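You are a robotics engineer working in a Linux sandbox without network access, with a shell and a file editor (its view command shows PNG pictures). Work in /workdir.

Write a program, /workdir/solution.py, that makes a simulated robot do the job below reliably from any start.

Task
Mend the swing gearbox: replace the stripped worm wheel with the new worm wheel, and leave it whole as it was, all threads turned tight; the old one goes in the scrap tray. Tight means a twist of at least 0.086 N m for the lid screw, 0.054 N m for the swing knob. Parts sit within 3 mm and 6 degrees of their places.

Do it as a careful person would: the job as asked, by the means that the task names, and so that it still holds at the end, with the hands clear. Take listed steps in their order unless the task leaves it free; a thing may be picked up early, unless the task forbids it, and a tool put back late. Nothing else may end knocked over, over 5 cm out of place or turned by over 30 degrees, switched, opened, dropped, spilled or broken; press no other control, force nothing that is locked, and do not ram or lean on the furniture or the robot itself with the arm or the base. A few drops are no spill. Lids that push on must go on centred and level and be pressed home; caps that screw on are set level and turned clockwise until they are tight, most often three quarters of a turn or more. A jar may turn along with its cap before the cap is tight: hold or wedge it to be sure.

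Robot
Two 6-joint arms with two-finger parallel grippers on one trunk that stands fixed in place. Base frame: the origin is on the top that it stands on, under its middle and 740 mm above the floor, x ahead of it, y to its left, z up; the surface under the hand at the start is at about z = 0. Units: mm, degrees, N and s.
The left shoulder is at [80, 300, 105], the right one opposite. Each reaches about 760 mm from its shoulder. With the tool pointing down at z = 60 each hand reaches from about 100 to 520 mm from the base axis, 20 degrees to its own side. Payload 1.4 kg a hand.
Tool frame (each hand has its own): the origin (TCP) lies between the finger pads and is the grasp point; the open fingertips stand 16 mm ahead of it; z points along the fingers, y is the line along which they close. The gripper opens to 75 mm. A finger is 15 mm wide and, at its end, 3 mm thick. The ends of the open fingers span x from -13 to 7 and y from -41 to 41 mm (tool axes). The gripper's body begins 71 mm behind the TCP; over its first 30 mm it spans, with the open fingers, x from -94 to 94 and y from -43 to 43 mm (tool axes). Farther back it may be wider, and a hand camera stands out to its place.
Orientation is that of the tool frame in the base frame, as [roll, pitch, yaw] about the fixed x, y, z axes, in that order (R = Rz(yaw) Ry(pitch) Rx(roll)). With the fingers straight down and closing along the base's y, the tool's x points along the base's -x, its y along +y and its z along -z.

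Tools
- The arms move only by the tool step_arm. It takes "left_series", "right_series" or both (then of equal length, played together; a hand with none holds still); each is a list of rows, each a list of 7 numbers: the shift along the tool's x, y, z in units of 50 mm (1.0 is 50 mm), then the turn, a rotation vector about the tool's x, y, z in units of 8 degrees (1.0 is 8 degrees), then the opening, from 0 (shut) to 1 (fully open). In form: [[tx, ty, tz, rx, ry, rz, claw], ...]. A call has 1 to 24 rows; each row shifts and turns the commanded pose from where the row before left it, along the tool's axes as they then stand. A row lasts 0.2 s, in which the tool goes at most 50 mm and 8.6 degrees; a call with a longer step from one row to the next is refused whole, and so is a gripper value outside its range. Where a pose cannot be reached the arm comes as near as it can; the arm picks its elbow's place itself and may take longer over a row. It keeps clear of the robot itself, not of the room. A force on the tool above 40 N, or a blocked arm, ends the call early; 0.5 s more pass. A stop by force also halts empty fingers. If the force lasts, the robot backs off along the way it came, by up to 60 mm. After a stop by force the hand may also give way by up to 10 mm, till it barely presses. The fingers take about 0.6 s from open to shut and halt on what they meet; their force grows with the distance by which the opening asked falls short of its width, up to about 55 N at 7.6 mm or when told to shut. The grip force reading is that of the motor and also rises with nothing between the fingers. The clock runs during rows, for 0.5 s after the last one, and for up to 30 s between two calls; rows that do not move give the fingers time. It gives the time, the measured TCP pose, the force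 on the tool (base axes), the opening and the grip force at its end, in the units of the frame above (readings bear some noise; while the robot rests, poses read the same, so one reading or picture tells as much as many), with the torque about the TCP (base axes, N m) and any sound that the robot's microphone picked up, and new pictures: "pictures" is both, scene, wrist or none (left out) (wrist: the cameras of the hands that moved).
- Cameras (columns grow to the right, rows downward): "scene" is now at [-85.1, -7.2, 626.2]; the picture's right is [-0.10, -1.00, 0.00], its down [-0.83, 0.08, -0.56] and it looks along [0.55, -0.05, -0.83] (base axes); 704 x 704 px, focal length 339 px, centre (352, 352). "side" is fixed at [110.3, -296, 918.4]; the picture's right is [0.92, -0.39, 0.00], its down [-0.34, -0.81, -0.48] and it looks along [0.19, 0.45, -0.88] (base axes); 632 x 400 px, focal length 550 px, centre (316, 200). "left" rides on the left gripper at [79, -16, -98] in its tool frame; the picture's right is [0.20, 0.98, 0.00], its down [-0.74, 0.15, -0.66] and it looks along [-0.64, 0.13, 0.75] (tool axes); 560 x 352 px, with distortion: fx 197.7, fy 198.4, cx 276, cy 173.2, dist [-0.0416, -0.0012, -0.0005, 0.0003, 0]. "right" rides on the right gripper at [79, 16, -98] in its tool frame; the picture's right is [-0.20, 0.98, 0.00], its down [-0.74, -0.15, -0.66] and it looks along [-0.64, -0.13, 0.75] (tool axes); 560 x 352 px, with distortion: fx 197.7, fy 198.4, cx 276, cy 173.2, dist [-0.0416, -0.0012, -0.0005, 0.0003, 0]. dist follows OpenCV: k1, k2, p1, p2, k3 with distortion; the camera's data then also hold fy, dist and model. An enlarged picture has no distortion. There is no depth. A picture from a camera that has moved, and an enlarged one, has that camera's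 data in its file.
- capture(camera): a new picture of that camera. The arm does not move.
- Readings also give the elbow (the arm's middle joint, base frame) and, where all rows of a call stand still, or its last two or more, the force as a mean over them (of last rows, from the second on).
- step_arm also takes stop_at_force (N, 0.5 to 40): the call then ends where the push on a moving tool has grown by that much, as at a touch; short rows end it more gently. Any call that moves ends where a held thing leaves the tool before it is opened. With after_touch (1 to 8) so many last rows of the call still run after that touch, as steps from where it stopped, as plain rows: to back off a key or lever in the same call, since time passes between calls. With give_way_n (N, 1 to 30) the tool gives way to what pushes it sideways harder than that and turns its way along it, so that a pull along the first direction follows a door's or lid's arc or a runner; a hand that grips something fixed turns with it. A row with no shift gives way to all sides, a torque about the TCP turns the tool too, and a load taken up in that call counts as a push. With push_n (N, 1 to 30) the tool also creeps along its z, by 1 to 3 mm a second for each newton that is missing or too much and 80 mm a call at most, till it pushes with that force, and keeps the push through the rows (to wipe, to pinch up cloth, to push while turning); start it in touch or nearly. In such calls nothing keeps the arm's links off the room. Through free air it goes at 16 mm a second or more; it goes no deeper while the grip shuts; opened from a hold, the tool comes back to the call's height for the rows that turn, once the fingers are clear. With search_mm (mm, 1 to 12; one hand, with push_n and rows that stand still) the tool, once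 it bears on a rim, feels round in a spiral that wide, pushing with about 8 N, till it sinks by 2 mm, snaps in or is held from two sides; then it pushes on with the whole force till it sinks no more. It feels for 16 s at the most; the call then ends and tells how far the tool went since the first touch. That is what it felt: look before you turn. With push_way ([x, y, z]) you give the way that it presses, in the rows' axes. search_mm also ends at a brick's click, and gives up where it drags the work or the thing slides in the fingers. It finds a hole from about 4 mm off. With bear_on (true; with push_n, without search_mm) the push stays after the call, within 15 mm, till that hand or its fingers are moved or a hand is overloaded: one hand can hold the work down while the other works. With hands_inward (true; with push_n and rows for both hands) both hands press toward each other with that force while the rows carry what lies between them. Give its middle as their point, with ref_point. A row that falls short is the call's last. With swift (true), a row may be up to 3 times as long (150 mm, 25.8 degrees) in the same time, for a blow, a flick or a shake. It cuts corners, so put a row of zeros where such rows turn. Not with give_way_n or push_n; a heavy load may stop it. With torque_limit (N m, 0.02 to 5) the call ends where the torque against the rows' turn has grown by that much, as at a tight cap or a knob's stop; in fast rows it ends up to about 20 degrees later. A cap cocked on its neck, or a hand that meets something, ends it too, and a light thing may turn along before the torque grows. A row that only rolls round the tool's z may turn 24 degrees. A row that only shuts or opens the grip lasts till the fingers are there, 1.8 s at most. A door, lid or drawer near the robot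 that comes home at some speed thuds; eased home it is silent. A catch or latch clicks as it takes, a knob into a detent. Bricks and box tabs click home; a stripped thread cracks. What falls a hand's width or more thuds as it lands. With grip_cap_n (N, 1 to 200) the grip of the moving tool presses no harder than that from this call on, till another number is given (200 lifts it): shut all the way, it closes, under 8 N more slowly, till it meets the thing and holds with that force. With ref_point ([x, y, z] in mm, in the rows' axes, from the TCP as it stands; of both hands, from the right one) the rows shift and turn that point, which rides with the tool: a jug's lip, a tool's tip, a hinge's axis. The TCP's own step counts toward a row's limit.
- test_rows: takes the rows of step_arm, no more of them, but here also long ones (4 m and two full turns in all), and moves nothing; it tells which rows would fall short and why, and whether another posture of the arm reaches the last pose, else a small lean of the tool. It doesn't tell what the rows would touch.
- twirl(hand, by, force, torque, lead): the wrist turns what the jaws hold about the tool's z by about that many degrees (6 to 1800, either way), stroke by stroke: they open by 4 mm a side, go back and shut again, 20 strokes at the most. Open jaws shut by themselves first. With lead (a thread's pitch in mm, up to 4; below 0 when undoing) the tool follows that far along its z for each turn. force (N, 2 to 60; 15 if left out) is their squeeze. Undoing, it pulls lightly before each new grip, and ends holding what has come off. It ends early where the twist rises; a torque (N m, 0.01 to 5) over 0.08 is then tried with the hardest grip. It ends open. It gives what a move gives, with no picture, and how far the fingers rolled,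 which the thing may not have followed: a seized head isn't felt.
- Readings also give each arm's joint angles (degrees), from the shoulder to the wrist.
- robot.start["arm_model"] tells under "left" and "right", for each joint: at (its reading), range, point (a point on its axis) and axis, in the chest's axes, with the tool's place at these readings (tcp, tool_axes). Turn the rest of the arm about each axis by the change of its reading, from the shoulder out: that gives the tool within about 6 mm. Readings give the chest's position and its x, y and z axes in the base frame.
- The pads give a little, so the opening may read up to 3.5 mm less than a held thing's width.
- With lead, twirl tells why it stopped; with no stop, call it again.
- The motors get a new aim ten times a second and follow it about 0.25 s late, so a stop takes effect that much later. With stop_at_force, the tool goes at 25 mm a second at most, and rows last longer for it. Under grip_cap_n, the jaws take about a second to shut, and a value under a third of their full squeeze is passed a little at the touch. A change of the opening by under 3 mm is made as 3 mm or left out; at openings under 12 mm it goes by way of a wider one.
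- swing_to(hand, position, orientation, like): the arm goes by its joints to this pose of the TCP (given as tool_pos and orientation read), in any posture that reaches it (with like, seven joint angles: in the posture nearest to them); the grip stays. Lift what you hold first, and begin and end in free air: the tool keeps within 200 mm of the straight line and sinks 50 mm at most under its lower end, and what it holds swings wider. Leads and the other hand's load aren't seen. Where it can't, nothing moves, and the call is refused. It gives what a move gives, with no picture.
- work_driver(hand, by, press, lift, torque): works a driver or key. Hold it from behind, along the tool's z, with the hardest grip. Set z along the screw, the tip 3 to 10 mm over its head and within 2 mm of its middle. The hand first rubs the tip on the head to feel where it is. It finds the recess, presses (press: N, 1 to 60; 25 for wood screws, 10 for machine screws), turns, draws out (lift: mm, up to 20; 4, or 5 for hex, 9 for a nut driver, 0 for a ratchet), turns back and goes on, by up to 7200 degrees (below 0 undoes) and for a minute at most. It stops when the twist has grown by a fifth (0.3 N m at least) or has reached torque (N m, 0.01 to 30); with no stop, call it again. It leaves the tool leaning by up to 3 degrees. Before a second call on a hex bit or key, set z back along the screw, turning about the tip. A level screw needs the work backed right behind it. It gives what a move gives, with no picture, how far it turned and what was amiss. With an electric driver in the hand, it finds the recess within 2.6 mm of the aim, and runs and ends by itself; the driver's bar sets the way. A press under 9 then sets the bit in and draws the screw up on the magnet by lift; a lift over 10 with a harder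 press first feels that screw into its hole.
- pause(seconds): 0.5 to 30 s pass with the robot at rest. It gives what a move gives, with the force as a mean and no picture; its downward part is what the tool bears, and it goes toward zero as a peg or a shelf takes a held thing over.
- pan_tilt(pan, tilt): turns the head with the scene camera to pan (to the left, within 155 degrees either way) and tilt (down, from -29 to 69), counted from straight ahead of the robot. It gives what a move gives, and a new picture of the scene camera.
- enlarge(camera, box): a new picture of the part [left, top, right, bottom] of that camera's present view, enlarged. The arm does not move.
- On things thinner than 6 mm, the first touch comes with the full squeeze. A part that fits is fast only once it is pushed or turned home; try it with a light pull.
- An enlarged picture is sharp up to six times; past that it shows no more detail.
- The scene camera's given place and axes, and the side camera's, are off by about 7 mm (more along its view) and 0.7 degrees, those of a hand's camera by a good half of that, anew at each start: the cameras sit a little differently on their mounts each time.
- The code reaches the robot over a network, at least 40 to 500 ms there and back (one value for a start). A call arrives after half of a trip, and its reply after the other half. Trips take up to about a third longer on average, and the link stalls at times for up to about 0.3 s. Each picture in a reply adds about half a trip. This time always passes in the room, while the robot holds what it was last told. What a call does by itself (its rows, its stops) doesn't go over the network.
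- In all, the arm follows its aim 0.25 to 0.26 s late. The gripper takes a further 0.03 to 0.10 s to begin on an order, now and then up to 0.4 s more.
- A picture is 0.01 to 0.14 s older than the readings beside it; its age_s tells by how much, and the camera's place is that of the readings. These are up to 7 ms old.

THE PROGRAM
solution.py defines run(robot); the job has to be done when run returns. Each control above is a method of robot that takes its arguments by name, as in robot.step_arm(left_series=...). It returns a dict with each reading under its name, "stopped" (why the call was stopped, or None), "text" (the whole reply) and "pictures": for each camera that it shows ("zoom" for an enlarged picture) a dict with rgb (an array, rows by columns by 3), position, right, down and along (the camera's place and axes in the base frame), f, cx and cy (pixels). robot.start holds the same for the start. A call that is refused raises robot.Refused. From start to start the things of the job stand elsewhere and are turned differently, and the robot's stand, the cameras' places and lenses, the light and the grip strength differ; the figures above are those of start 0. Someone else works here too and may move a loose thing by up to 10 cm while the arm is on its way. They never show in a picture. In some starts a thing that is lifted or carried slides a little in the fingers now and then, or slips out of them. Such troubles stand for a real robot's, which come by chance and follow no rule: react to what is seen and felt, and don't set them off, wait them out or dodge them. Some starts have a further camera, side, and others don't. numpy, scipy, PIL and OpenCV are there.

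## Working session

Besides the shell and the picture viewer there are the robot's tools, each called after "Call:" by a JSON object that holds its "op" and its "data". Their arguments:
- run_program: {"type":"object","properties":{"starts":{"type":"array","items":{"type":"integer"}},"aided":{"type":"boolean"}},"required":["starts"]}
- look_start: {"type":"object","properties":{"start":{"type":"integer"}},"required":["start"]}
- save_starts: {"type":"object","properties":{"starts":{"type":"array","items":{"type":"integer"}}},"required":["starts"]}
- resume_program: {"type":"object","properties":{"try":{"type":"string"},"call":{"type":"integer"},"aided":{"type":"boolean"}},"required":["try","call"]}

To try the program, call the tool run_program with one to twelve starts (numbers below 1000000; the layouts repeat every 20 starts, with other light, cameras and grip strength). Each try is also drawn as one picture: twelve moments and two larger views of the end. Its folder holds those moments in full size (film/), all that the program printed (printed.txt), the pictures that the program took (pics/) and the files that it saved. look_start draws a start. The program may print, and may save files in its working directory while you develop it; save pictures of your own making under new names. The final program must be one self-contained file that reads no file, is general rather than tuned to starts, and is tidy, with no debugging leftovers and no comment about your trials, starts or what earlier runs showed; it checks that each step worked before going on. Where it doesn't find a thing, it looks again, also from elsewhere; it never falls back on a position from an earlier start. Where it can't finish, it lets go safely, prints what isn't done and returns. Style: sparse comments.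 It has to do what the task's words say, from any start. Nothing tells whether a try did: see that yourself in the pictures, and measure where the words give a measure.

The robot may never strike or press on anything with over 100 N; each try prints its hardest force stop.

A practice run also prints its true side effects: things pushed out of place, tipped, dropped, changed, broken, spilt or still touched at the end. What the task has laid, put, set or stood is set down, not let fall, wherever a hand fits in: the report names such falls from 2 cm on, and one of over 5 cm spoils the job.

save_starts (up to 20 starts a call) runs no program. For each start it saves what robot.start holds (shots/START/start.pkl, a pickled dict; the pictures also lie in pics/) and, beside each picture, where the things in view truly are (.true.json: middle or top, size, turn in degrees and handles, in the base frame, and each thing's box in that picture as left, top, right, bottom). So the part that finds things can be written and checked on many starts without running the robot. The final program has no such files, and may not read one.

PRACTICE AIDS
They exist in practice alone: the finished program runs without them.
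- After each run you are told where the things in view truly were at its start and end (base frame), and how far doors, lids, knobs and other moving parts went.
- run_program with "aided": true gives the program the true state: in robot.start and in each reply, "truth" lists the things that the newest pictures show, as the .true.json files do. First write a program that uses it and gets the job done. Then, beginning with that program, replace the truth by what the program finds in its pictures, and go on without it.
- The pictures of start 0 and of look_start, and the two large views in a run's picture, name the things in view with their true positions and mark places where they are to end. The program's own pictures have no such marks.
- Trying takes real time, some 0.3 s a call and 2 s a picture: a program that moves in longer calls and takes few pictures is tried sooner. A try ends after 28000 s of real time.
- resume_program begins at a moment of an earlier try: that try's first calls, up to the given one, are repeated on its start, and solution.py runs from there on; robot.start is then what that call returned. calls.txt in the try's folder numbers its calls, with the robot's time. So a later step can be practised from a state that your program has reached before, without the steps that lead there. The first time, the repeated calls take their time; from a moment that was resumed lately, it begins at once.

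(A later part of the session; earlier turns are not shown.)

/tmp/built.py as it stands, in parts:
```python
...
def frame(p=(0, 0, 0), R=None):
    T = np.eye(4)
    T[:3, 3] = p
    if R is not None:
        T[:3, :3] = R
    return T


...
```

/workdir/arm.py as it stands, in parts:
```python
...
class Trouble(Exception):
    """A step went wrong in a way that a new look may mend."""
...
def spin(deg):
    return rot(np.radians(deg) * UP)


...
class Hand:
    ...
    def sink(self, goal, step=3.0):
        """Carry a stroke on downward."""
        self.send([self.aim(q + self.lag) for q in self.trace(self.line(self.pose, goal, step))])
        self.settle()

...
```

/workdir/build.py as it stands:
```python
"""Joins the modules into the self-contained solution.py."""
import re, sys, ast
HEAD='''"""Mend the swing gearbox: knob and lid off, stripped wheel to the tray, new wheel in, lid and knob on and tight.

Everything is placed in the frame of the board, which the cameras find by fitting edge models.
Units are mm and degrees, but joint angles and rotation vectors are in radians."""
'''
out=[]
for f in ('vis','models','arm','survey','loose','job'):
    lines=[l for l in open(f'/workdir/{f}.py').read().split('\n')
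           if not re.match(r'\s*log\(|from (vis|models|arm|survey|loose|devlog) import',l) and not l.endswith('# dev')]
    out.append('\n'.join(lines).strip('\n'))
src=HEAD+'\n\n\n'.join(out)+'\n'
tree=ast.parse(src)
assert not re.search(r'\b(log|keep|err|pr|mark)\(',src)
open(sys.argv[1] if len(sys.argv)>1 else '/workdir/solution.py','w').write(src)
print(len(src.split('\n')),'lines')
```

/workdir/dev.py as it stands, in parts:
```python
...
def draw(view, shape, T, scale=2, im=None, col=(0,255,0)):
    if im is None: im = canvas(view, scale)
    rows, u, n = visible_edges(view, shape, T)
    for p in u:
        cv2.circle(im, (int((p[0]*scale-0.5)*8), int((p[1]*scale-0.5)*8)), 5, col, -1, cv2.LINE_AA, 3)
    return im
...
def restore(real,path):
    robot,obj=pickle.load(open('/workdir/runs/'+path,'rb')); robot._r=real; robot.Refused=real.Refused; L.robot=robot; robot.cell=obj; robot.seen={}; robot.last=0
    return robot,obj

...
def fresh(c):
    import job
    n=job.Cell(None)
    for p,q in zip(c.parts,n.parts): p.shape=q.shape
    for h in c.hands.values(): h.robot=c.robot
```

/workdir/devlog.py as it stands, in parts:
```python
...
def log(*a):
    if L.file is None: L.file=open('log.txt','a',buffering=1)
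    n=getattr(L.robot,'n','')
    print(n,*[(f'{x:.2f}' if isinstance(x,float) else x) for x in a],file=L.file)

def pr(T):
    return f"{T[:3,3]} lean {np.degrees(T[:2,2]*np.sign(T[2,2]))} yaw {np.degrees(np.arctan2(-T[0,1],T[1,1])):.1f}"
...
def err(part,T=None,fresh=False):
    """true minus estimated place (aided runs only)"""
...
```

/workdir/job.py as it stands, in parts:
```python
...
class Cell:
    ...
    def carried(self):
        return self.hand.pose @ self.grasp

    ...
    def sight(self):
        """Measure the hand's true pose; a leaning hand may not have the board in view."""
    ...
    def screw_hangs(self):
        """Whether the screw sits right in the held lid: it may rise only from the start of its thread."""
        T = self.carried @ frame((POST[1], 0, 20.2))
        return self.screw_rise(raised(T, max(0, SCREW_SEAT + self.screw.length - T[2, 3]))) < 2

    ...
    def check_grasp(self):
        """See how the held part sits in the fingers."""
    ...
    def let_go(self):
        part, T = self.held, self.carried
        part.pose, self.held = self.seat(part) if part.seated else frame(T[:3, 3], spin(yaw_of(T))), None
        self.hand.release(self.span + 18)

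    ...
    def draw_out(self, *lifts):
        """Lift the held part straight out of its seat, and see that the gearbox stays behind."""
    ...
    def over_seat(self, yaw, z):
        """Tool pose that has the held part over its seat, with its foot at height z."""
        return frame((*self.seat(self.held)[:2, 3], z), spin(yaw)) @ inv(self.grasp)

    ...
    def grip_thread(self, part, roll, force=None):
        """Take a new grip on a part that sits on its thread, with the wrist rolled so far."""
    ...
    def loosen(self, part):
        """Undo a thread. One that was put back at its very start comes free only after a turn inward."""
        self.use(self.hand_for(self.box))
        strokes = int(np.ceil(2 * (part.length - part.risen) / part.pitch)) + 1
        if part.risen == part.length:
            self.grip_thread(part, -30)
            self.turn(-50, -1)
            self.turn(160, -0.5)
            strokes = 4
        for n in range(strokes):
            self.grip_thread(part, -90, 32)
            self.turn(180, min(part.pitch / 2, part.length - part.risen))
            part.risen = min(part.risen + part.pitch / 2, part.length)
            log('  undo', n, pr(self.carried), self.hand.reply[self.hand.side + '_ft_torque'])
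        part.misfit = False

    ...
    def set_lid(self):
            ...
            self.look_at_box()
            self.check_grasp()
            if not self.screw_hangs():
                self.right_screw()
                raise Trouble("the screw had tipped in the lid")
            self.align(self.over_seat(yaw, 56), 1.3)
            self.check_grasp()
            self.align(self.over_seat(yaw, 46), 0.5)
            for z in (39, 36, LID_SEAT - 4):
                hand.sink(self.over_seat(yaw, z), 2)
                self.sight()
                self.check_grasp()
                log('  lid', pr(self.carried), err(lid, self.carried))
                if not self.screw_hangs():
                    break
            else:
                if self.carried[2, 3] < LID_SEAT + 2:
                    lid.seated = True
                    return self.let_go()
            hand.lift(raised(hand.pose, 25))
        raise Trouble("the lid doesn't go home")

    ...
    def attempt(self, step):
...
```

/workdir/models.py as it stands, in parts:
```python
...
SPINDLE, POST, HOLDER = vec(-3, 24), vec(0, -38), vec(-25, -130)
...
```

```bash
cd /workdir && cp job.py old/job_045.py && python3 - <<'E'
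s=open('job.py').read()
a=s.index("            for z in (39, 36, LID_SEAT - 4):")
b=s.index('        raise Trouble("the lid doesn\'t go home")')
s=s[:a]+'''            for z in (39, 36, LID_SEAT - 4):
                hand.sink(self.over_seat(yaw, z), 2)
                lid.seated = self.carried[2, 3] < LID_SEAT + 4.5
                self.sight()
                self.check_grasp()
                log('  lid', pr(self.carried), err(lid, self.carried))
                if not self.screw_hangs():
                    break
            else:
                if lid.seated:
                    return self.let_go()
            self.draw_out(44)
'''+s[b:]
s=s.replace('''        for n in range(strokes):
            self.grip_thread(part, -90, 32)''','''        for _ in range(strokes):
            self.grip_thread(part, -90, 32)''').replace("log('  undo', n, ","log('  undo', _, ")
open('job.py','w').write(s)
E
sed -n 300,320p job.py; cat vis.py
```

```text
    def travel(self, goal, opening=None):
        """Go to goal over everything that stands on the board."""
        hand, start = self.hand, self.hand.pose
        hand.lag = hand.usual_lag
        X = np.vstack([gripper_points(OPEN)] + [apply(G, shape.skin) for shape, G in hand.load])
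        hang = -min((X @ T[2, :3]).min() for T in (start, goal))
        top = hang + max([SPINDLE_TOP + 5] + [p.pose[2, 3] + 2 * p.half[2] for p in self.parts if p.pose is not None]) + 8
        if start[2, 3] < top - 2:
            hand.go(raised(start, top - start[2, 3]), step=12)
        hand.go(*[raised(goal, top - goal[2, 3])] * int(goal[2, 3] < top - 2), goal, opening=opening)

    def align(self, goal, tolerance, rise=10.0):
        hand = self.hand
        for n in range(7):
            hand.stroke(goal, rise)
            self.sight()
            miss = gap(goal, hand.pose)
            log('  align', miss[:3], np.degrees(miss[3:]))
            if np.linalg.norm(miss[:2]) < tolerance * (1 + n / 6) and abs(miss[2]) < 2:
                return

import cv2
import numpy as np
from scipy.optimize import lsq_linear
from scipy.spatial import ConvexHull
from scipy.spatial.transform import Rotation


def vec(*a):
    return np.array(a, float)


def unit(v):
    return v / np.maximum(np.linalg.norm(v, axis=-1, keepdims=True), 1e-9)


def rot(v):
    return Rotation.from_rotvec(v).as_matrix()


def rotvec(R):
    return Rotation.from_matrix(R).as_rotvec()


def frame(p=(0, 0, 0), R=None):
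    T = np.eye(4)
    T[:3, 3] = p
    if R is not None:
        T[:3, :3] = R
    return T


def inv(T):
    return frame(-T[:3, :3].T @ T[:3, 3], T[:3, :3].T)


def apply(T, X):
    return np.asarray(X, float) @ T[:3, :3].T + T[:3, 3]


def twist(x):
    return frame(x[:3], rot(x[3:]))


class View:
    """A picture with its lens model and colour gradients."""

    def __init__(self, pic):
        self.rgb = np.asarray(pic["rgb"])
        self.h, self.w = self.rgb.shape[:2]
        self.f = vec(pic["f"], pic.get("fy", pic["f"]))
        self.c = vec(pic["cx"], pic["cy"])
        self.k = pic.get("dist")
        R = np.column_stack([pic["right"], pic["down"], pic["along"]])
        self.told = frame(pic["position"], Rotation.from_matrix(R).as_matrix())
        self.pose, self.covers = self.told, []
        self.image = self.rgb.astype(np.float32)
        self.level = cv2.GaussianBlur(self.image, (0, 0), 2.5) + 12
        self.slopes = {}

    def gradient(self, blur):
        if blur not in self.slopes:
            g = cv2.GaussianBlur(self.image, (0, 0), blur)
            self.slopes[blur] = [cv2.Sobel(g, cv2.CV_32F, *d) * (blur + 0.5) / 3.2 for d in ((1, 0), (0, 1))]
        return self.slopes[blur]

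    def pixels(self, C):
        """Pixels of points given in the camera's frame."""
        a = C[..., :2] / np.maximum(C[..., 2:], 1.0)
        if self.k is not None:
            k1, k2, p1, p2 = self.k[:4]
            x, y = a[..., 0], a[..., 1]
            r = np.minimum(x * x + y * y, 4.0)
            s = 1 + k1 * r + k2 * r * r
            a = np.stack([x * s + 2 * p1 * x * y + p2 * (r + 2 * x * x),
                          y * s + p1 * (r + 2 * y * y) + 2 * p2 * x * y], -1)
        return a * self.f + self.c

    def project(self, X):
        return self.pixels(apply(inv(self.pose), X))

    def on_plane(self, u, z):
        a = (np.asarray(u, float) - self.c) / self.f
        b = a.copy()
        for _ in range(6):
            ray = np.concatenate([b, np.ones_like(b[..., :1])], -1)
            b = b + a - (self.pixels(ray * 100) - self.c) / self.f
        d = np.concatenate([b, np.ones_like(b[..., :1])], -1) @ self.pose[:3, :3].T
        o = self.pose[:3, 3]
        return o + d * ((z - o[2]) / d[..., 2:])

    def inside(self, u, margin=3):
        return ((u > margin) & (u < vec(self.w, self.h) - margin)).all(-1)

    def sample(self, image, u):
        m = (np.asarray(u) - 0.5).astype(np.float32)
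        out = cv2.remap(image, m.reshape(-1, m.shape[-2], 2), None, cv2.INTER_LINEAR, borderMode=cv2.BORDER_CONSTANT)
        return out.reshape(m.shape[:-1] + (-1,))


def zoom_box(view, X):
    """The part of a picture that holds the points X, in the picture's own proportions."""
    u, full = view.project(X), vec(view.w, view.h)
    half = full / 2 * np.clip(((u.max(0) - u.min(0)) / full).max(), 1 / 6, 1)
    middle = np.clip((u.max(0) + u.min(0)) / 2, half, full - half)
    return [float(v) for v in (*(middle - half), *(middle + half))]


def cube(p, half):
    return np.asarray(p) + np.array([(a, b, c) for a in (-1, 1) for b in (-1, 1) for c in (-1, 1)]) * half


class Shape:
    """Sample points on a thing's edges, and the convex solids that may hide them."""

    def __init__(self, step=2.0):
        self.step = step
        self.rows = np.zeros((0, 16))
        self.tubes = []
        self.solids = []
        self.bores = []
        self.skin = np.zeros((0, 3))

    def add(self, X, T, inner, tint, weight, facing):
        X = np.atleast_2d(X)
        n = len(X)
        tint = np.zeros(3) if tint is None else unit(vec(*tint))
        cols = [X, unit(np.broadcast_to(T, X.shape)), np.broadcast_to(inner, X.shape), np.tile(tint, (n, 1)),
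                np.full((n, 1), weight), np.broadcast_to(facing, X.shape)]
        self.rows = np.vstack([self.rows, np.hstack(cols)])

    def line(self, a, b, inner=(0, 0, 0), tint=None, weight=1.0, step=None, facing=(0, 0, 0)):
        a, b = vec(*a), vec(*b)
        length = np.linalg.norm(b - a)
        n = max(2, int(length / (step or self.step)))
        t = np.linspace(min(1.2 / length, 0.25), max(1 - 1.2 / length, 0.75), n)[:, None]
        self.add(a + t * (b - a), b - a, vec(*inner), tint, weight, facing)

    def rectangle(self, x, y, z, side=0, **how):
        """side: 1 keeps the edges whose wall faces the camera, -1 those whose wall is turned away."""
        c = [(x[0], y[0], z), (x[1], y[0], z), (x[1], y[1], z), (x[0], y[1], z)]
        for i in range(4):
            out = vec(*((0, -1, 0), (1, 0, 0), (0, 1, 0), (-1, 0, 0))[i])
            self.line(c[i], c[(i + 1) % 4], (np.mean(x), np.mean(y), z), facing=side * out, **how)

    def circle(self, centre, r, tint=None, weight=1.0, side=0):
        a = np.linspace(0, 2 * np.pi, max(16, int(8 * r / self.step)), endpoint=False)
        d = np.column_stack([np.cos(a), np.sin(a), 0 * a])
        self.add(vec(*centre) + r * d, np.cross([0, 0, 1], d), vec(*centre), tint, weight, side * d)

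    def bore(self, centre, r, facing, **how):
        self.bores.append((vec(*centre), r, facing))
        self.circle(centre, r, **how)

    def tube(self, xy, r, z, tint=None, weight=1.0, solid=True):
        self.tubes.append((vec(*xy), r, z, tint, weight))
        if solid:
            a = np.linspace(0, 2 * np.pi, 16, endpoint=False)
            self.solid([(xy[0] + k * (r - 0.2) * np.cos(t), xy[1] + k * (r - 0.2) * np.sin(t), h)
                        for t in a for k in (1, 0.75, 0.5) for h in np.linspace(z[0] + 0.2, z[1] - 0.2, 3)])

    def solid(self, corners):
        self.skin = np.vstack([self.skin, corners])
        self.solids.append(np.unique(ConvexHull(np.array(corners, float)).equations.round(5), axis=0))

    def block(self, x, y, z, e=0.3):
        self.solid([(a, b, c) for a in (x[0] + e, x[1] - e) for b in (y[0] + e, y[1] - e) for c in (z[0] + e, z[1] - e)])

    def walls(self, x, y, thick, z):
        for k in (1, -1):
            self.block(sorted((k * x, k * (x - thick))), (-y, y), z)
            self.block((-x, x), sorted((k * y, k * (y - thick))), z)

    def edges(self, eye):
        """The samples together with the round parts' outlines as seen from eye."""
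        extra = Shape(self.step / 2)
        for xy, r, z, tint, weight in self.tubes:
            d = eye[:2] - xy
            far = np.linalg.norm(d)
            if far > 1.5 * r and weight > 0:
                for s in (1, -1):
                    p = xy + r * (r * d + s * np.sqrt(far ** 2 - r ** 2) * vec(-d[1], d[0])) / far ** 2
                    extra.line((*p, z[0]), (*p, z[1]), (*xy, np.mean(z)), tint, weight)
        return np.vstack([self.rows, extra.rows])

    def among(self, things):
        """This shape, hidden in part by other shapes that stand at given poses."""
        s = Shape(self.step)
        s.rows, s.tubes = self.rows, self.tubes
        s.solids = self.solids + [planes @ inv(T) for shape, T in things for planes in shape.solids]
        return s

    def distance(self, X):
        """Roughly how far each point lies outside the solids."""
        return np.min([(X @ planes[:, :3].T + planes[:, 3]).max(-1) for planes in self.solids], 0)

    def hides(self, eye, X):
        hidden = np.zeros(len(X), bool)
        for planes in self.solids:
            a = planes[:, :3] @ eye + planes[:, 3]
            d = (X - eye) @ planes[:, :3].T
            t = -a / np.where(np.abs(d) < 1e-9, 1e-9, d)
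            enter = np.where(d < 0, t, 0).max(1)
            leave = np.where(d >= 0, t, 1).min(1)
            hidden |= np.maximum(enter, 0) < np.minimum(leave, 1)
        return hidden


def visible_edges(view, shape, T):
    """Edge samples of a shape at T that the view shows, their pixels and their outward normals."""
    A = inv(view.pose) @ T
    eye = inv(A)[:3, 3]
    rows = shape.edges(eye)
    C = apply(A, rows[:, :3])
    rows = rows[(C[:, 2] > 30) & view.inside(view.pixels(C)) & (((eye - rows[:, :3]) * rows[:, 13:]).sum(1) >= 0)]
    rows = rows[~shape.among([(s, inv(T) @ S) for s, S in view.covers]).hides(eye, rows[:, :3])]
    u = view.pixels(apply(A, rows[:, :3]))
    t = unit(view.pixels(apply(A, rows[:, :3] + 0.2 * rows[:, 3:6])) - u)
    n = np.column_stack([-t[:, 1], t[:, 0]])
    n *= np.where(((u - view.pixels(apply(A, rows[:, 6:9]))) * n).sum(1) < 0, -1, 1)[:, None]
    return rows, u, n


def edge_response(view, u, n, tint, blur, local=False):
    """Strength of the expected edge at pixels u (samples x places x 2)."""
    level = np.maximum(view.sample(view.level, u), 12)
    if not local:
        level = level.mean(1, keepdims=True)
    gx, gy = (view.sample(g, u) / level for g in view.gradient(blur))
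    nx, ny = n[:, 0, None, None], n[:, 1, None, None]
    across, along = gx * nx + gy * ny, gy * nx - gx * ny
    signed = np.abs(tint).sum(1)[:, None] > 0
    a = np.where(signed, -(across * tint[:, None]).sum(2), np.linalg.norm(across, axis=2))
    b = np.where(signed, np.abs((along * tint[:, None]).sum(2)), np.linalg.norm(along, axis=2))
    return a, b


def fit(view, shape, start, spread, reach=6.0, rounds=3, floor=0.035):
    """Refine a shape's pose against the edges in a view.

    spread gives the prior's deviations in the shape's own axes (mm, degrees).
    Returns the pose, the share of samples that lie on an edge, and the pose's covariance."""
    sd = np.r_[spread[:3], np.radians(spread[3:])]
    x, h = np.zeros(6), vec(0.01, 0.01, 0.01, 1e-4, 1e-4, 1e-4)
    for k in range(rounds):
        r = max(2.5, reach / 2 ** k)
        steps = np.arange(-r, r + 0.01, 0.5)
        rows, u, n = visible_edges(view, shape, start @ twist(x))
        if len(rows) < 12:
            return start, 0.0, np.diag(sd ** 2)
        a, b = edge_response(view, u[:, None] + steps[:, None] * n[:, None], n, rows[:, 9:12], 1.0 if r < 8 else 1.5)
        mid, lo, hi = a[:, 1:-1], a[:, :-2], a[:, 2:]
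        power = np.where((mid >= lo) & (mid > hi) & (mid > floor) & (mid > 1.5 * b[:, 1:-1]), mid, 0)
        place = steps[1:-1] + 0.25 * (lo - hi) / np.minimum(lo - 2 * mid + hi, -1e-6)
        best = np.argsort(-power, 1)[:, :3]
        strength = np.minimum(np.take_along_axis(power, best, 1) / (5 * floor), 1)
        place, weight = np.clip(np.take_along_axis(place, best, 1), -r, r), rows[:, 12]
        moved = [((view.project(apply(start @ twist(x + h * e), rows[:, :3])) - u) * n).sum(1) for e in np.eye(6)]
        J, dx = np.column_stack(moved) / h, np.zeros(6)
        for s in np.geomspace(r / 2, max(0.6, r / 5), 8):
            miss = place - (J @ dx)[:, None]
            p = strength * np.exp(-0.5 * (miss / s) ** 2)
            w = weight[:, None] * p / (p.sum(1, keepdims=True) + 0.3) / (4 * s * s)
            H = J.T @ (J * w.sum(1)[:, None]) + np.diag(1 / sd ** 2)
            dx += np.linalg.solve(H, J.T @ (w * miss).sum(1) - (x + dx) / sd ** 2)
        x += dx
    near = (np.abs(place - (J @ dx)[:, None]) < 1.0) & (strength > 0)
    return start @ twist(x), float(weight @ near.any(1) / weight.sum()), np.linalg.inv(H)


def edge_scores(view, shape, T, moves, blur):
    """How well a shape's edges show after each of many small moves (4 x 4, applied after T)."""
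    rows, _, n = visible_edges(view, shape, T)
    if len(rows) < 12:
        return np.zeros(len(moves))
    pick = np.linspace(0, len(rows) - 1, min(len(rows), 200)).astype(int)
    rows, n, X = rows[pick], n[pick], apply(T, rows[pick, :3])
    u = view.project(np.einsum("kij,nj->nki", moves[:, :3, :3], X) + moves[:, :3, 3])
    a, b = edge_response(view, u, n, rows[:, 9:12], blur, True)
    return rows[:, 12] @ np.clip(a - b, 0, 0.2) / rows[:, 12].sum()


def grid(reach, step):
    g = np.arange(-reach, reach + 0.01, step)
    return np.stack(np.meshgrid(g, g), -1).reshape(-1, 2)


def sweep(view, shape, T, reach, rolls=(0,), blur=2.0):
    """Coarse search for a shape over small turns of the camera, up to reach pixels."""
    shifts = grid(reach, blur)
    turns = np.tile(np.eye(4), (len(shifts), 1, 1))
    turns[:, :3, :3] = rot(np.column_stack([-shifts[:, 1], shifts[:, 0], 0 * shifts[:, 0]]) / view.f[0])
    turns = view.pose @ turns @ inv(view.pose)
    found = []
    for roll in rolls:
        S = frame(T[:3, 3], rot(np.radians(roll) * unit(T[:3, 3] - view.pose[:3, 3])) @ T[:3, :3])
        score = edge_scores(view, shape, S, turns, blur) * (1 - 0.15 * (shifts ** 2).sum(1) / reach ** 2)
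        found.append((score.max(), turns[score.argmax()] @ S))
    return max(found, key=lambda f: f[0])[1]


def slide(view, shape, poses, reach, step):
    """Coarse search for a shape over level shifts of the given poses, up to reach mm."""
    shifts = grid(reach, step)
    moves = np.tile(np.eye(4), (len(shifts), 1, 1))
    moves[:, :2, 3] = shifts
    found = []
    for T in poses:
        blur = round(float(np.clip(0.7 * step * view.f[0] / np.linalg.norm(T[:3, 3] - view.pose[:3, 3]), 1, 4)))
        score = edge_scores(view, shape, T, moves, blur)
        found.append((score.max(), moves[score.argmax()] @ T))
    return [T for _, T in sorted(found, key=lambda f: -f[0])]
```

```bash
cd /workdir && cat models.py survey.py loose.py
```

```text
from vis import *

BRIGHT, DARK, WOOD, CREAM = (1, 1, 1), (-1, -1, -1), (1, 0, -1), (0.2, 0.5, 1)
SLATE, BLUISH = (-1, -0.5, 0.3), (-1, -0.1, 0.85)
UP = vec(0, 0, 1)
BOARD_TOP, WHEEL_SEAT, LID_SEAT, SCREW_SEAT, KNOB_SEAT, SPINDLE_TOP = 12.0, 27.0, 32.6, 53.0, 56.0, 67.5
SPINDLE, POST, HOLDER = vec(-3, 24), vec(0, -38), vec(-25, -130)


def landmarks():
    s = Shape(2.5)
    s.rectangle((-75, 165), (-250, 250), 11.3, tint=WOOD, step=8, side=-1)
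    s.rectangle((-75, 165), (-250, 250), 3.7, tint=WOOD, step=8, side=1, weight=0.3)
    s.rectangle((-66, -47.9), (-55.1, 55.1), 12.1, tint=CREAM)
    s.block((-38.5, 38.5), (-62.5, 62.5), (12, 23))
    return s


def bench():
    s = landmarks()
    x, y = (-38.55, 38.55), (-62.55, 62.55)
    s.rectangle(x, y, 23, side=-1, tint=DARK, weight=0.2)
    s.rectangle(x, y, 23, side=1, tint=BRIGHT, weight=0.3)
    s.rectangle(x, y, 12, side=1, tint=DARK, weight=0.3)
    x, y = HOLDER[0] + vec(-11, 11), HOLDER[1] + vec(-11, 11)
    s.rectangle(x, y, 25.7, side=-1, tint=DARK, weight=0.2)
    s.rectangle(x, y, 25.7, side=1, tint=BRIGHT, weight=0.3)
    s.circle((*HOLDER, 25.7), 2.85, tint=DARK)
    s.block(x, y, (12, 25.7))
    return s


def housing():
    """The open housing, in the board's frame."""
    s = Shape(2.0)
    s.rectangle((-27.95, 27.95), (-51.95, 51.95), 32.75)
    s.rectangle((-22.6, 22.6), (-46.6, 46.6), 37.6, weight=0.5)
    s.rectangle((-25.2, 25.2), (-49.1, 49.1), 37.6, side=1, weight=0.3)
    s.walls(28, 52, 5.4, (12, 32.5))
    s.walls(25.2, 49.1, 2.6, (30, 37.5))
    s.block((12.5, 19), (0, 46), (20, 34))
    s.step = 1.0
    s.circle((*POST, 50.3), 5.6)
    s.tube(POST, 5.6, (33, 50.3), weight=0.5)
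    s.tube(SPINDLE, 2.75, (33, SPINDLE_TOP), weight=0)
    s.tube(SPINDLE, 8, (12, WHEEL_SEAT - 1), weight=0)
    return s


def ground():
    s = Shape()
    s.block((-600, 600), (-900, 900), (-50, 0), 0)
    s.block((-75, 165), (-250, 250), (0, BOARD_TOP), 0)
    return s


def lid():
    """The lid with the screw riding in it; its x runs from the screw to the spindle's hole."""
    s = Shape(2.0)
    x, y = (-52, 52), (-28.05, 28.05)
    s.rectangle(x, y, 20.15, side=-1, tint=BLUISH)
    s.rectangle(x, y, 20.15, side=1, tint=(-1, 0, 1), weight=0.5)
    s.rectangle(x, y, 0, side=1, tint=DARK, weight=0.5)
    s.block(x, y, (0, 20.15))
    s.bore((SPINDLE[1], -SPINDLE[0], 20.15), 5.2, 1, weight=0.5)
    s.skin = s.rows[:, :3]
    s.tube((POST[1], 0), 8.5, (20.2, 39), weight=0)
    return s


def screw():
    """The thumb screw's head."""
    s = Shape(0.6)
    s.circle((0, 0, 15.5), 7.73, side=1)
    s.circle((0, 0, 15.5), 7.73, side=-1, weight=0.6)
    s.tube((0, 0), 8.4, (0.5, 14.5), weight=0)
    return s


def knob():
    s = Shape(0.6)
    s.circle((0, 0, 26), 10.73, tint=SLATE)
    s.tube((0, 0), 11.2, (12.4, 25.5), weight=0.3)
    s.circle((0, 0, 12.4), 11.25, side=1, weight=0.2)
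    s.circle((0, 0, 0), 7.3, side=1, tint=DARK)
    s.tube((0, 0), 7.3, (0, 12.4), tint=DARK)
    s.bore((0, 0, 0), 3.2, -1, tint=DARK)
    return s


def wheel():
    s = Shape(0.6)
    s.bore((0, 0, 20.8), 3.92, 1, tint=DARK, weight=2)
    s.bore((0, 0, 0), 3.92, -1, tint=DARK, weight=2)
    s.circle((0, 0, 20.8), 8.5, side=1, weight=0.3)
    s.circle((0, 0, 20.3), 9.0, side=-1)
    s.circle((0, 0, 7.8), 9.0, side=1)
    s.tube((0, 0), 9.0, (7.8, 20.3))
    s.tube((0, 0), 15.3, (0, 7.7), weight=0)
    return s


def tray():
    s = Shape()
    s.block((-50, 50), (-37.5, 37.5), (0, 4))
    s.walls(50, 37.5, 4, (0, 20.5))
    return s


def finger_outline(width):
    s = Shape(1.6)
    for side in (1, -1):
        def at(x, y, z):
            return x, side * (width / 2 + y), z
        front, back, heel = at(4.9, -0.2, 14.45), at(-7.8, -0.25, 13.55), at(-41.5, 1.35, -25)
        tip, knee, root = at(5.0, 2.7, 15.4), at(5.3, 7.6, -12.45), at(5.7, 16.7, -35)
        tint = (-1, -0.8, -0.4)
        s.line(back, heel, at(0, 8, -10), tint, weight=0.5)
        s.line(front, back, at(0, 8, 0), tint, step=2.5)
        s.line(front, tip, at(0, 2, -10), tint, weight=3)
        s.line(tip, knee, at(0, -5, 0), tint)
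        s.line(knee, root, at(0, -5, -20), tint)
    return s


def finger_sections(width, side):
    """Corners of a finger at its tip, its knee and its root."""
    sections = [(16.5, 6.5, -9, 4), (-12.5, 7, -33, 9), (-66, 9, -85, 30)]
    return np.array([[(x, side * (width / 2 + y), z) for x in (front, back) for y in (-1.2, thick)]
                     for z, front, back, thick in sections])


def gripper(width):
    s = Shape()
    for side in (1, -1):
        tip, knee, root = finger_sections(width, side)
        s.solid([*tip, *knee])
        s.solid([*knee, *root])
    s.block((-95, 5), (-62, 62), (-110, -66))
    return s


def gripper_points(width):
    rings = [ring for side in (1, -1) for tip, knee, root in [finger_sections(width, side)]
             for ring in (*np.linspace(tip, knee, 4), *np.linspace(knee, root, 5))]
    body = np.column_stack([grid(1, 0.5) * (94, 43), np.full(25, -71)])
    return np.vstack([body] + [np.linspace(ring[:2], ring[2:], 4).reshape(-1, 3) for ring in rings])
from arm import *

AREA = (-190, 240), (-380, 380)


def balance(rgb):
    """Gains that undo a camera's brightness and colour cast, judged by the board's wood."""
    r, g, b = np.moveaxis(rgb + 1.0, -1, 0)
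    wood = (b < 0.75 * r) & (g > 0.66 * r) & (g < 0.92 * r) & (r > 60)
    if wood.sum() < 100:
        return np.ones(3)
    return vec(200, 160, 110) / np.median(rgb[wood & (r >= np.percentile(r[wood], 25))], 0)


def shades(rgb):
    """Masks of the large coloured surfaces in a balanced picture."""
    r, g, b = np.moveaxis(rgb + 1.0, -1, 0)
    g, b = g / r, b / r
    return {"wood": (np.abs(g - 0.8) < 0.11) & (b < 0.75) & (r > 55),
            "table": (g > 1.09) & (b > 0.97) & (b < g + 0.02) & (r > 50),
            "red": (g < 0.58) & (b < 0.58) & (b > 0.72 * g) & (r > 55)}


def top_view(view, z, x, y, step):
    """The picture laid out on a level plane, and the places of its cells."""
    X = np.stack(np.meshgrid(np.arange(*x, step), np.arange(*y, step), [z], indexing="ij"), -1)[:, :, 0]
    rgb = view.sample(view.image, view.project(X))
    return X, rgb * balance(rgb)


def outline(X, mask):
    """Middle, size and yaw of the largest patch, with its longer side as y."""
    n, labels, stats, _ = cv2.connectedComponentsWithStats(mask.astype(np.uint8))
    if n < 2:
        return None
    middle, size, yaw = cv2.minAreaRect(X[labels == 1 + stats[1:, 4].argmax()][:, :2].astype(np.float32))
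    return vec(*middle), sorted(size), wrap(2 * (yaw + 90 * (size[0] > size[1]))) / 2


def board_in(view):
    """Rough pose of the board in a picture from the head."""
    X, rgb = top_view(view, BOARD_TOP, (50, 620), (-550, 550), 2.5)
    patch = outline(X, cv2.morphologyEx(shades(rgb)["wood"].astype(np.uint8), cv2.MORPH_OPEN, np.ones((3, 3))))
    if patch is None or not 200 < patch[1][0] < 290:
        return None
    T = frame((*patch[0], 0), spin(patch[2])) @ frame((-45, 0, 0))
    T = slide(view, landmarks(), [T], max(12, (520 - patch[1][1]) / 2), 3)[0]
    return fit(view, landmarks(), T, (8, 8, 8, 0.7, 0.7, 2))[0]


def footprint(view, colour, half):
    """Pose of a coloured box that stands on the board, and the share of it that shows."""
    step, layers = 2.0, []
    for z in (BOARD_TOP + 2 * half[2] - 2, BOARD_TOP):
        X, rgb = top_view(view, z, *AREA, step)
        shade = shades(rgb)
        layers.append(1.0 * shade[colour] - (shade["wood"] | shade["table"]))
    evidence = np.where(layers[0] > 0, layers[1] > 0, layers[0])
    cells, found = grid(80, step)[:, ::-1], []
    for yaw in range(-90, 90, 3):
        out = (np.abs(cells @ spin(yaw)[:2, :2]) - half[:2]).max(1).reshape(81, 81)
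        inner = np.clip(0.5 - out / step, 0, 1)
        score = cv2.filter2D(evidence, -1, 2 * inner - (out < 12), borderType=cv2.BORDER_CONSTANT)
        i, j = np.unravel_index(score.argmax(), score.shape)
        share = (np.pad(evidence, 40)[i:i + 81, j:j + 81] * inner).sum() / inner.sum()
        found.append((score[i, j], frame(X[i, j], spin(yaw)), share))
    return max(found, key=lambda f: f[0])[1:]


class Head:
    """The scene camera, placed in the board's frame by what it sees of the board."""

    def __init__(self, robot):
        self.robot, self.board, self.wide = robot, None, None

    def find_board(self):
        pictures = self.robot.start["pictures"]
        for pan, tilt in ((0, 56), (-15, 60), (15, 60), (0, 45)):
            if self.fix(View(pictures["scene"])):
                return
            pictures = self.robot.pan_tilt(pan=pan, tilt=tilt)["pictures"]
        raise Trouble("the board isn't in sight")

    def fix(self, wide):
        T = board_in(wide)
        if T is None:
            return False
        wide.pose = inv(T) @ wide.told
        self.wide = wide
        view = self.zoom(cube((45, 0, 12), (130, 260, 0)))
        S, share, _ = fit(view, bench(), np.eye(4), (3, 3, 3, 0.5, 0.5, 0.5))
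        log('board', share)
        wide.pose = inv(S) @ wide.pose
        R = spin(np.degrees(rotvec(wide.told[:3, :3] @ wide.pose[:3, :3].T)[2]))
        self.board = frame((wide.told[:3, 3] - R @ wide.pose[:3, 3]) * [1, 1, 0], R)
        return share > 0.55

    def overview(self):
        return self.zoom(cube((25, 0, 12), (200, 370, 0)))

    def zoom(self, X):
        view = View(self.robot.enlarge(camera="scene", box=zoom_box(self.wide, X))["pictures"]["zoom"])
        view.pose = self.wide.pose @ inv(self.wide.told) @ view.told
        return view
from survey import *


def likeness(rgb, colour):
    """From -1 to 1, how much each pixel of a balanced picture looks like a colour."""
    def ramp(v, no, yes):
        return np.clip((v - no) / (yes - no), 0, 1)
    r, g, b = np.moveaxis(rgb + 1.0, -1, 0)
    g, b = g / r, b / r
    neutral = ramp(b, 0.68, 0.82) * ramp(g - b, 0.2, 0.12) * ramp(g, 1.11, 1.07)
    if colour == "white":
        like = neutral * (1 + ramp(r, 130, 240)) * ramp(r, 50, 100)
    elif colour == "black":
        like = ramp(r, 85, 58) * (1.4 + 0.6 * neutral) * ramp(g, 0.5, 0.65) * ramp(r, 2, 6)
    elif colour == "slate":
        like = ramp(g, 1.13, 1.09) * ramp(g, 0.6, 0.7) * ramp(r, 150, 120) * (1 + ramp(b - g, -0.01, 0.04) * ramp(r, 50, 70))
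    else:
        like = ramp(g, 0.6, 0.68) * (1.2 * ramp(b, 0.54, 0.49) + 0.8 * ramp(r + 400 * b, 390, 340)) * ramp(b, 0.7, 0.6)
    return (like - 1).astype(np.float32)


def patches(view, part, last, known):
    """Places where a picture shows a patch of the part's colour and size, best first, and how unlikely each is."""
    step, radius = 2.0, np.sqrt(part.area / np.pi)
    X, rgb = top_view(view, BOARD_TOP + part.half[2], *AREA, step)
    r = np.hypot(*np.ogrid[-50:51, -50:51]) * step
    disc, ring = r < 0.9 * radius, (r > 1.3 * radius) & (r < 1.3 * radius + 8)
    score = cv2.filter2D(np.maximum(likeness(rgb, part.colour), 0), -1, disc / disc.sum() - 0.8 * ring / ring.sum())
    off_board = (np.abs(X[..., :2] - (45, 0)) - (135, 265)).max(2)
    doubt = np.clip(off_board / 120, 0, 0.3) + 0.15 * (known.distance(X) < 4)
    if last is not None:
        doubt += np.clip(np.linalg.norm(X[..., :2] - last[:2], axis=2) / 700 - 0.07, 0, 0.25)
    score, found = np.where(score > 0.12, score - doubt, -1), []
    while len(found) < 5 and score.max() > 0:
        k = np.unravel_index(score.argmax(), score.shape)
        found.append((X[k], doubt[k]))
        score[np.linalg.norm(X - X[k], axis=2) < 1.4 * radius] = -1
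    return found


def facing(view, p, reach, step):
    """A square of points round p that faces the camera."""
    ray = unit(p - view.pose[:3, 3])
    right = unit(np.cross(view.pose[:3, 1], ray))
    n = int(reach / step)
    g = np.arange(-n, n + 1) * step
    return p + g[None, :, None] * right + g[:, None, None] * np.cross(ray, right)


def attitudes(part, level):
    """Rotations in which a part may lie, on level ground or not, each with a bonus for the likelier ones."""
    if not part.round:
        tilts = [(0, 0)] if level else [(a, b) for a in range(-32, 33, 8) for b in range(-16, 17, 8)]
        return [(spin(yaw) @ rot(np.radians([a, b, 0])), 0.02 * (a == b == 0)) for yaw in range(0, 360, 10) for a, b in tilts]
    tilts = part.rests if level else sorted({*range(0, 181, 12), *part.rests})
    return [(spin(yaw) @ rot(vec(0, np.radians(tilt), 0)), 0.04 * (tilt in part.rests) + 0.05 * (tilt == 0))
            for tilt in tilts for yaw in np.linspace(0, 360, 1 + int(30 * np.sin(np.radians(tilt))), endpoint=False)]


def is_level(room, p, reach):
    around = grid(reach, reach / 6)
    around = p[:2] + around[np.linalg.norm(around, axis=1) <= reach]
    filled = [room.distance(np.column_stack([around, np.full(len(around), z)])) < 0 for z in (6, BOARD_TOP + 6)]
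    return filled[0].all() == filled[0].any() and not filled[1].any()


def settle(part, R, eye, p, room):
    """Pose on the ray from eye through p at which a part, turned by R, comes to lie on something."""
    middle = R @ (part.half[2] * UP)
    skin = part.shape.skin @ R.T - middle
    places = eye + (p - eye) * ((np.arange(6, 85, 0.7) - eye[2]) / (p - eye)[2])[:, None]
    overlap = np.clip(0.3 - room.distance(places[:, None] + skin), 0, 2).sum(1)
    return frame(places[(places[:, 2] + overlap).argmin()] - middle, R)


def templates(part, T, eye, points):
    """The part's outline and its bore at T, as masks over a square of points."""
    o, n = apply(inv(T), eye), len(points)
    rays = apply(inv(T), points.reshape(-1, 3)) - o
    hole = np.zeros(n * n, bool)
    for centre, r, side in part.shape.bores:
        if (o - centre)[2] * side > 0:
            hole |= np.linalg.norm(o + rays * (centre - o)[2] / rays[:, 2:] - centre, axis=1) < r
    return [m.reshape(n, n).astype(np.float32) for m in (part.shape.hides(o, o + 2 * rays), hole)]


def locate(view, gains, part, p, room):
    """How well a part matches the picture near p, however it lies, and its pose."""
    eye, size = view.pose[:3, 3], np.linalg.norm(part.half)
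    step = size / 22
    wide, narrow = facing(view, p, 1.35 * size + 14, step), facing(view, p, 1.1 * size, step)
    rgb = view.sample(cv2.GaussianBlur(view.image, (0, 0), 1.0), view.project(wide)) * gains
    body = likeness(rgb, part.colour)
    shown = np.median(rgb[..., 0][body > 0.3]) if (body > 0.3).any() else 100.0
    dark = np.clip(2.5 * (0.9 - rgb[..., 0] / shown), 0, 1).astype(np.float32)
    n, rough, fine = len(narrow), [], []
    for R, bonus in attitudes(part, is_level(room, p, part.half[0] + 6)):
        inside, hole = templates(part, frame(p - R @ (part.half[2] * UP), R), eye, narrow)
        ring, rim = (cv2.dilate(m, np.ones((5, 5))) - m for m in (inside, hole))
        score = cv2.matchTemplate(body, inside - hole - 0.5 * ring, cv2.TM_CCORR) * step ** 2 / part.area + bonus
        if hole.any():
            weight = 0.3 * min(1, hole.sum() * step ** 2 / 25)
            score += weight * (cv2.matchTemplate(dark, hole / hole.sum() - rim / rim.sum(), cv2.TM_CCORR) - 0.2)
        i, j = np.unravel_index(score.argmax(), score.shape)
        rough.append((score[i, j], R, wide[i + n // 2, j + n // 2]))
    for score, R, q in sorted(rough, key=lambda f: -f[0])[:30]:
        spread = (1.5, 1.5, 1.5, 3, 3, 0.1) if part.round else (5, 5, 5, 4, 4, 4)
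        T, share, _ = fit(view, part.shape, settle(part, R, eye, q, room), spread, reach=6 if part.round else 14)
        amount = visible_edges(view, part.shape, T)[0][:, 12].sum() / part.shape.rows[:, 12].sum()
        fine.append((score + amount * (share - 0.4), T))
    score, T = max(fine, key=lambda f: f[0])
    return score, settle(part, T[:3, :3], eye, apply(T, part.half[2] * UP), room) if part.round else T
```

```bash
cd /workdir && cat > solution.py <<'E'
import sys
sys.path.insert(0,'/workdir')
import cv2; cv2.setNumThreads(1)
from job import *
from dev import *
import glob
def run(real):
    robot,c=restore(real,glob.glob('/workdir/runs/044_start21/ck_*_lid_on.pkl')[0][14:]); fresh(c)
    offs=[3.2,-3.5]
    plain=c.over_seat; draw=c.draw_out
    def over(yaw,z):
        C=frame((*SPINDLE,0))
        return C@frame(R=spin(offs[0] if offs else 0))@inv(C)@plain(yaw,z)
    def dr(*a):
        if offs: offs.pop(0)
        log('DRAW'); return draw(*a)
    c.over_seat=over; c.draw_out=dr
    import job; job.mark=lambda *a:None
    c.attempt(c.lid_on)
    log('DONE')
E
```

```text
(no output)
```

Call:
{"op": "resume_program", "data": {"try": "runs/044_start21", "call": 385, "aided": true}}

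```text
start 21: the program ran to its end; ended at 1084 s after 218 calls; force stops 0; side effects: none; picture: runs/046_start21/film.png
truly, at the start (base frame, mm): new worm wheel middle [303.0, 138.0, 23.0], turned -99.0 degrees; gearbox lid middle [270.0, -95.0, 43.0], turned -90.0 degrees; lid screw middle [270.0, -133.0, 55.0], turned -90.0 degrees; swing knob middle [267.0, -71.0, 69.0], turned -90.0 degrees; scrap top [373.0, -34.0, 16.0], turned -31.0 degrees; gearbox board middle [315.0, -95.0, 13.0], turned -90.0 degrees; gearbox housing middle [270.0, -88.0, 40.0], turned -90.0 degrees; gearbox leaflet middle [595.0, -95.0, 133.0], turned -90.0 degrees; scrap tray middle [373.0, -34.0, 23.0], turned -31.0 degrees
truly, at the end (base frame, mm): crank gear middle [267.0, -96.0, 27.0], turned -89.0 degrees; new worm wheel middle [267.0, -72.0, 37.0], turned -37.0 degrees; gearbox lid middle [270.0, -95.0, 43.0], turned -90.0 degrees; lid screw middle [270.0, -133.0, 55.0], turned -116.0 degrees; swing knob middle [222.0, 11.0, 25.0], turned -165.0 degrees; stripped worm wheel middle [371.0, -34.0, 27.0], turned -112.0 degrees; scrap top [373.0, -34.0, 16.0], turned -31.0 degrees; gearbox housing middle [270.0, -88.0, 40.0], turned -90.0 degrees; gearbox board middle [315.0, -95.0, 13.0], turned -90.0 degrees; scrap tray middle [373.0, -34.0, 23.0], turned -31.0 degrees; gearbox leaflet middle [595.0, -95.0, 133.0], turned -90.0 degrees
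```

```bash
cd /workdir && grep -v "lag \|fix \|align" runs/046_start21/log.txt | cut -c1-200 | head -60
```

```text
392   find lid [  80.65 -106.89   12.41] lean [-0.11 -0.11] yaw 48.5 0.89 | err [ 0.4 -0.1 -0.6] y-131 t0
396   find lid [  80.64 -106.94   12.45] lean [-0.09 -0.16] yaw 48.5 0.89 | err [ 0.4 -0.  -0.7] y-131 t0
396   take [-0.68 -0.8  -7.  ] [-0.12  0.36 -0.12]
400   take [ 0.91 -0.66 -0.48] [-0.07 -0.22 -0.11]
401   clasp lid 55.40 27.80 [  75.67 -110.63   34.2 ] lean [0.22 0.05] yaw 48.7
407   boxpose 0.83 [ 0.33 -0.35 -0.02] lean [ 0.02 -0.04] yaw -0.1 
408   grasp lid 0.83 [-0.16  0.43 -0.01] [ 0.11  0.11 -0.29] [-6.29  0.7  21.71] | err [ 0.5 -0.4  0.4] y-87 t0
409   screw [-0.34  0.11  0.76] 0.93 | err [ 0.5 -0.5 -0. ] y-94 t0
413   grasp lid 0.86 [-0.07 -0.08 -0.05] [-0.03  0.1  -0.01] [-6.36  0.62 21.66] | err [ 0.3 -0.1 -0. ] y-87 t0
424   grasp lid 0.80 [-0.05 -0.16  0.06] [-0.04 -0.14 -0.04] [-6.41  0.45 21.72] | err [ 0.6 -0.4  0. ] y-87 t0
424   lid [ 1.41 -0.59 38.76] lean [ 0.14 -0.05] yaw 93.1 | err [ 0.6 -0.4  0. ] y-87 t0
425   screw [0.07 0.76 3.19] 0.93 | err [ 0.4 -0.2 -0. ] y-95 t0
425 DRAW
431   rests 47.68 0.82 0.33 | housing [0. 0. 0.] t0
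436   boxpose 0.83 [ 0.21 -0.23 -0.01] lean [0. 0.] yaw 0.0 
437   grasp lid 0.83 [ 0.26  0.12 -0.12] [0.1  0.09 0.1 ] [-6.15  0.57 21.59] | err [ 0.5 -0.7 -0.2] y-93 t0
438   screw [-0.28  0.47  0.74] 0.93 | err [-0.1 -0.2  0.4] y-102 t0
442   grasp lid 0.85 [-0.02  0.02  0.08] [-0.03  0.01 -0.01] [-6.16  0.59 21.67] | err [-0.2 -0.3 -0.2] y-94 t0
449   grasp lid 0.85 [ 0.19 -0.25 -0.  ] [-0.01 -0.    0.04] [-5.98  0.34 21.67] | err [ 0.   0.  -0.1] y-94 t0
449   lid [-1.02 -0.01 39.85] lean [ 0.04 -0.06] yaw 86.4 | err [ 0.   0.  -0.1] y-94 t0
450   screw [-0.57  0.4   2.28] 0.90 | err [-0.  -0.4 -0.2] y-102 t0
450 DRAW
456   rests 46.03 0.87 0.33 | housing [0. 0. 0.] t0
461   boxpose 0.87 [ 0.33 -0.44  0.02] lean [0.01 0.  ] yaw -0.0 
462   grasp lid 0.82 [-0.27  0.15 -0.32] [-0.01  0.05 -0.07] [-6.24  0.49 21.34] | err [ 0.2 -0.2  0.1] y-90 t0
463   screw [-0.15  1.04  0.66] 0.96 | err [ 0.4 -0.2 -0.4] y-99 t0
471   grasp lid 0.83 [ 0.06  0.23 -0.  ] [-0.02 -0.01  0.05] [-6.19  0.72 21.34] | err [ 0.5 -0.6  0.1] y-90 t0
486   grasp lid 0.88 [-0.12 -0.05  0.21] [ 0.04 -0.16 -0.02] [-6.31  0.67 21.55] | err [ 0.2  0.  -0.1] y-90 t0
486   lid [ 0.82  0.02 38.92] lean [ 0.12 -0.22] yaw 89.9 | err [ 0.2  0.  -0.1] y-90 t0
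487   screw [-0.31  0.8   0.72] 0.93 | err [ 0.5 -0.7  0.4] y-99 t0
491   grasp lid 0.87 [-0.01  0.11  0.25] [-0.03  0.05  0.01] [-6.32  0.78 21.81] | err [ 0.   0.1 -0.4] y-90 t0
491   lid [ 0.94 -0.04 36.17] lean [ 0.13 -0.21] yaw 89.9 | err [ 0.   0.1 -0.4] y-90 t0
492   screw [-0.57  0.26  0.48] 0.93 | err [-0.4 -0.1  0.2] y-105 t0
496   grasp lid 0.91 [ 0.52 -0.39 -0.14] [-0.02 -0.03 -0.  ] [-5.8   0.39 21.66] | err [0.3 0.2 0.5] y-90 t0
496   lid [ 0.7  -0.15 32.33] lean [ 0.28 -0.26] yaw 89.9 | err [0.3 0.2 0.5] y-90 t0
497   screw [-0.46  0.49 -0.55] 0.88 | err [ 0.7 -0.2  0.3] y-105 t0
505   boxpose 0.79 [ 0.58 -0.22 32.32] lean [-0.15  0.08] yaw 89.8 | err [0.4 0.2 0.5] y-90 t0
508   take [ 0.25  0.19 -5.58] [ 0.21 -0.05 -0.1 ]
512   take [-0.66  0.02 -0.28] [0.17 0.18 0.02]
513   clasp lid screw 15.60 35.90 [  1.93 -38.36  76.99] lean [-0.24  0.25] yaw 128.2
516   tighten 0 False 178.61 3.00 [  2.75 -38.34  55.94] lean [-0.93  0.02] yaw -50.5 [-0.08, 0.07, 0.08] | err [-0.6  0.3  0.1] y76 t0
522   clasp lid screw 15.60 36.80 [  0.73 -37.08  75.91] lean [-0.11 -0.06] yaw 128.5
525   tighten 1 False 178.48 2.61 [  1.12 -37.52  55.36] lean [-0.03 -0.06] yaw -50.0 [0.13, -0.09, 0.06] | err [-0.6  0.3 -0.5] y-102 t0
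531   clasp lid screw 15.40 37.40 [  1.31 -36.83  76.84] lean [-0.29 -0.47] yaw 128.5
534   tighten 2 False 179.08 2.21 [  1.61 -37.22  55.63] lean [0.32 0.3 ] yaw -50.6 [0.12, -0.05, 0.07] | err [-0.6  1.3 -0.1] y80 t0
540   clasp lid screw 15.40 36.80 [  1.42 -38.71  75.52] lean [0.04 0.21] yaw 128.2
543   tighten 3 False 178.55 1.81 [  2.57 -38.82  54.52] lean [-0.78 -0.  ] yaw -50.5 [0.08, 0.06, 0.07] | err [-0.6  0.3 -0.7] y-99 t0
549   clasp lid screw 15.40 36.20 [  1.42 -38.17  75.28] lean [-0.2   0.04] yaw 128.1
552   tighten 4 False 178.97 1.41 [  1.78 -38.27  54.71] lean [-0.26  0.28] yaw -50.7 [0.14, -0.06, 0.09] | err [-0.6  0.3 -0.3] y82 t0
558   clasp lid screw 15.40 37.20 [  1.42 -38.38  74.72] lean [-0.24  0.01] yaw 128.4
561   tighten 5 False 178.83 1.02 [  1.32 -38.23  54.17] lean [-0.36  0.07] yaw -50.5 [0.1, 0.05, 0.09] | err [-0.6  0.3  0.1] y-98 t0
567   clasp lid screw 15.40 37.20 [  1.32 -38.11  74.18] lean [0.05 0.04] yaw 128.3
570   tighten 6 False 178.58 0.62 [  2.29 -38.31  53.37] lean [-0.62 -0.05] yaw -50.4 [0.09, -0.01, 0.07] | err [-0.6  0.3 -0.5] y83 t0
576   clasp lid screw 15.40 37.10 [  0.84 -37.37  74.08] lean [-0.01 -0.21] yaw 128.5
579   tighten 7 False 178.17 0.22 [  1.23 -38.03  53.48] lean [-0.1   0.04] yaw -49.8 [0.06, 0.02, 0.16] | err [-0.6  0.3 -0.1] y-96 t0
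585   clasp lid screw 15.40 37.80 [  0.45 -37.35  74.27] lean [-0.01 -0.22] yaw 128.7
586    >> step_arm stopped in row 5 (right hand): the torque grew by the amount asked; the com 
587   tighten 8 True 18.88 0.18 [  0.85 -37.79  52.8 ] lean [-0.22  0.27] yaw 109.6 [0.05, 0.05, -0.15] | err [-0.6  0.3 -0.1] y-114 t0
593   clasp lid screw 15.60 35.20 [  1.05 -38.49  73.69] lean [-0.18  0.18] yaw 128.2
594    >> step_arm stopped in row 6 (right hand): the torque grew by the amount asked; the com 
```

```bash
cd /workdir && python3 build.py && python3 -c "import solution" && grep -c "" solution.py && grep -h "crack\|sound" runs/044_start*/log.txt | cut -c1-150 | sed 's/^[0-9]* *//' | sort | uniq -c | sort -rn | head; tail -30 runs/044_start21/calls.txt | cut -c1-200 | tail -5
```

```text
1786 lines
1785
709 1363.6 s capture
710 1364.1 s enlarge
711 1364.6 s capture
712 1365.0 s enlarge
713 1370.4 s step_arm
```

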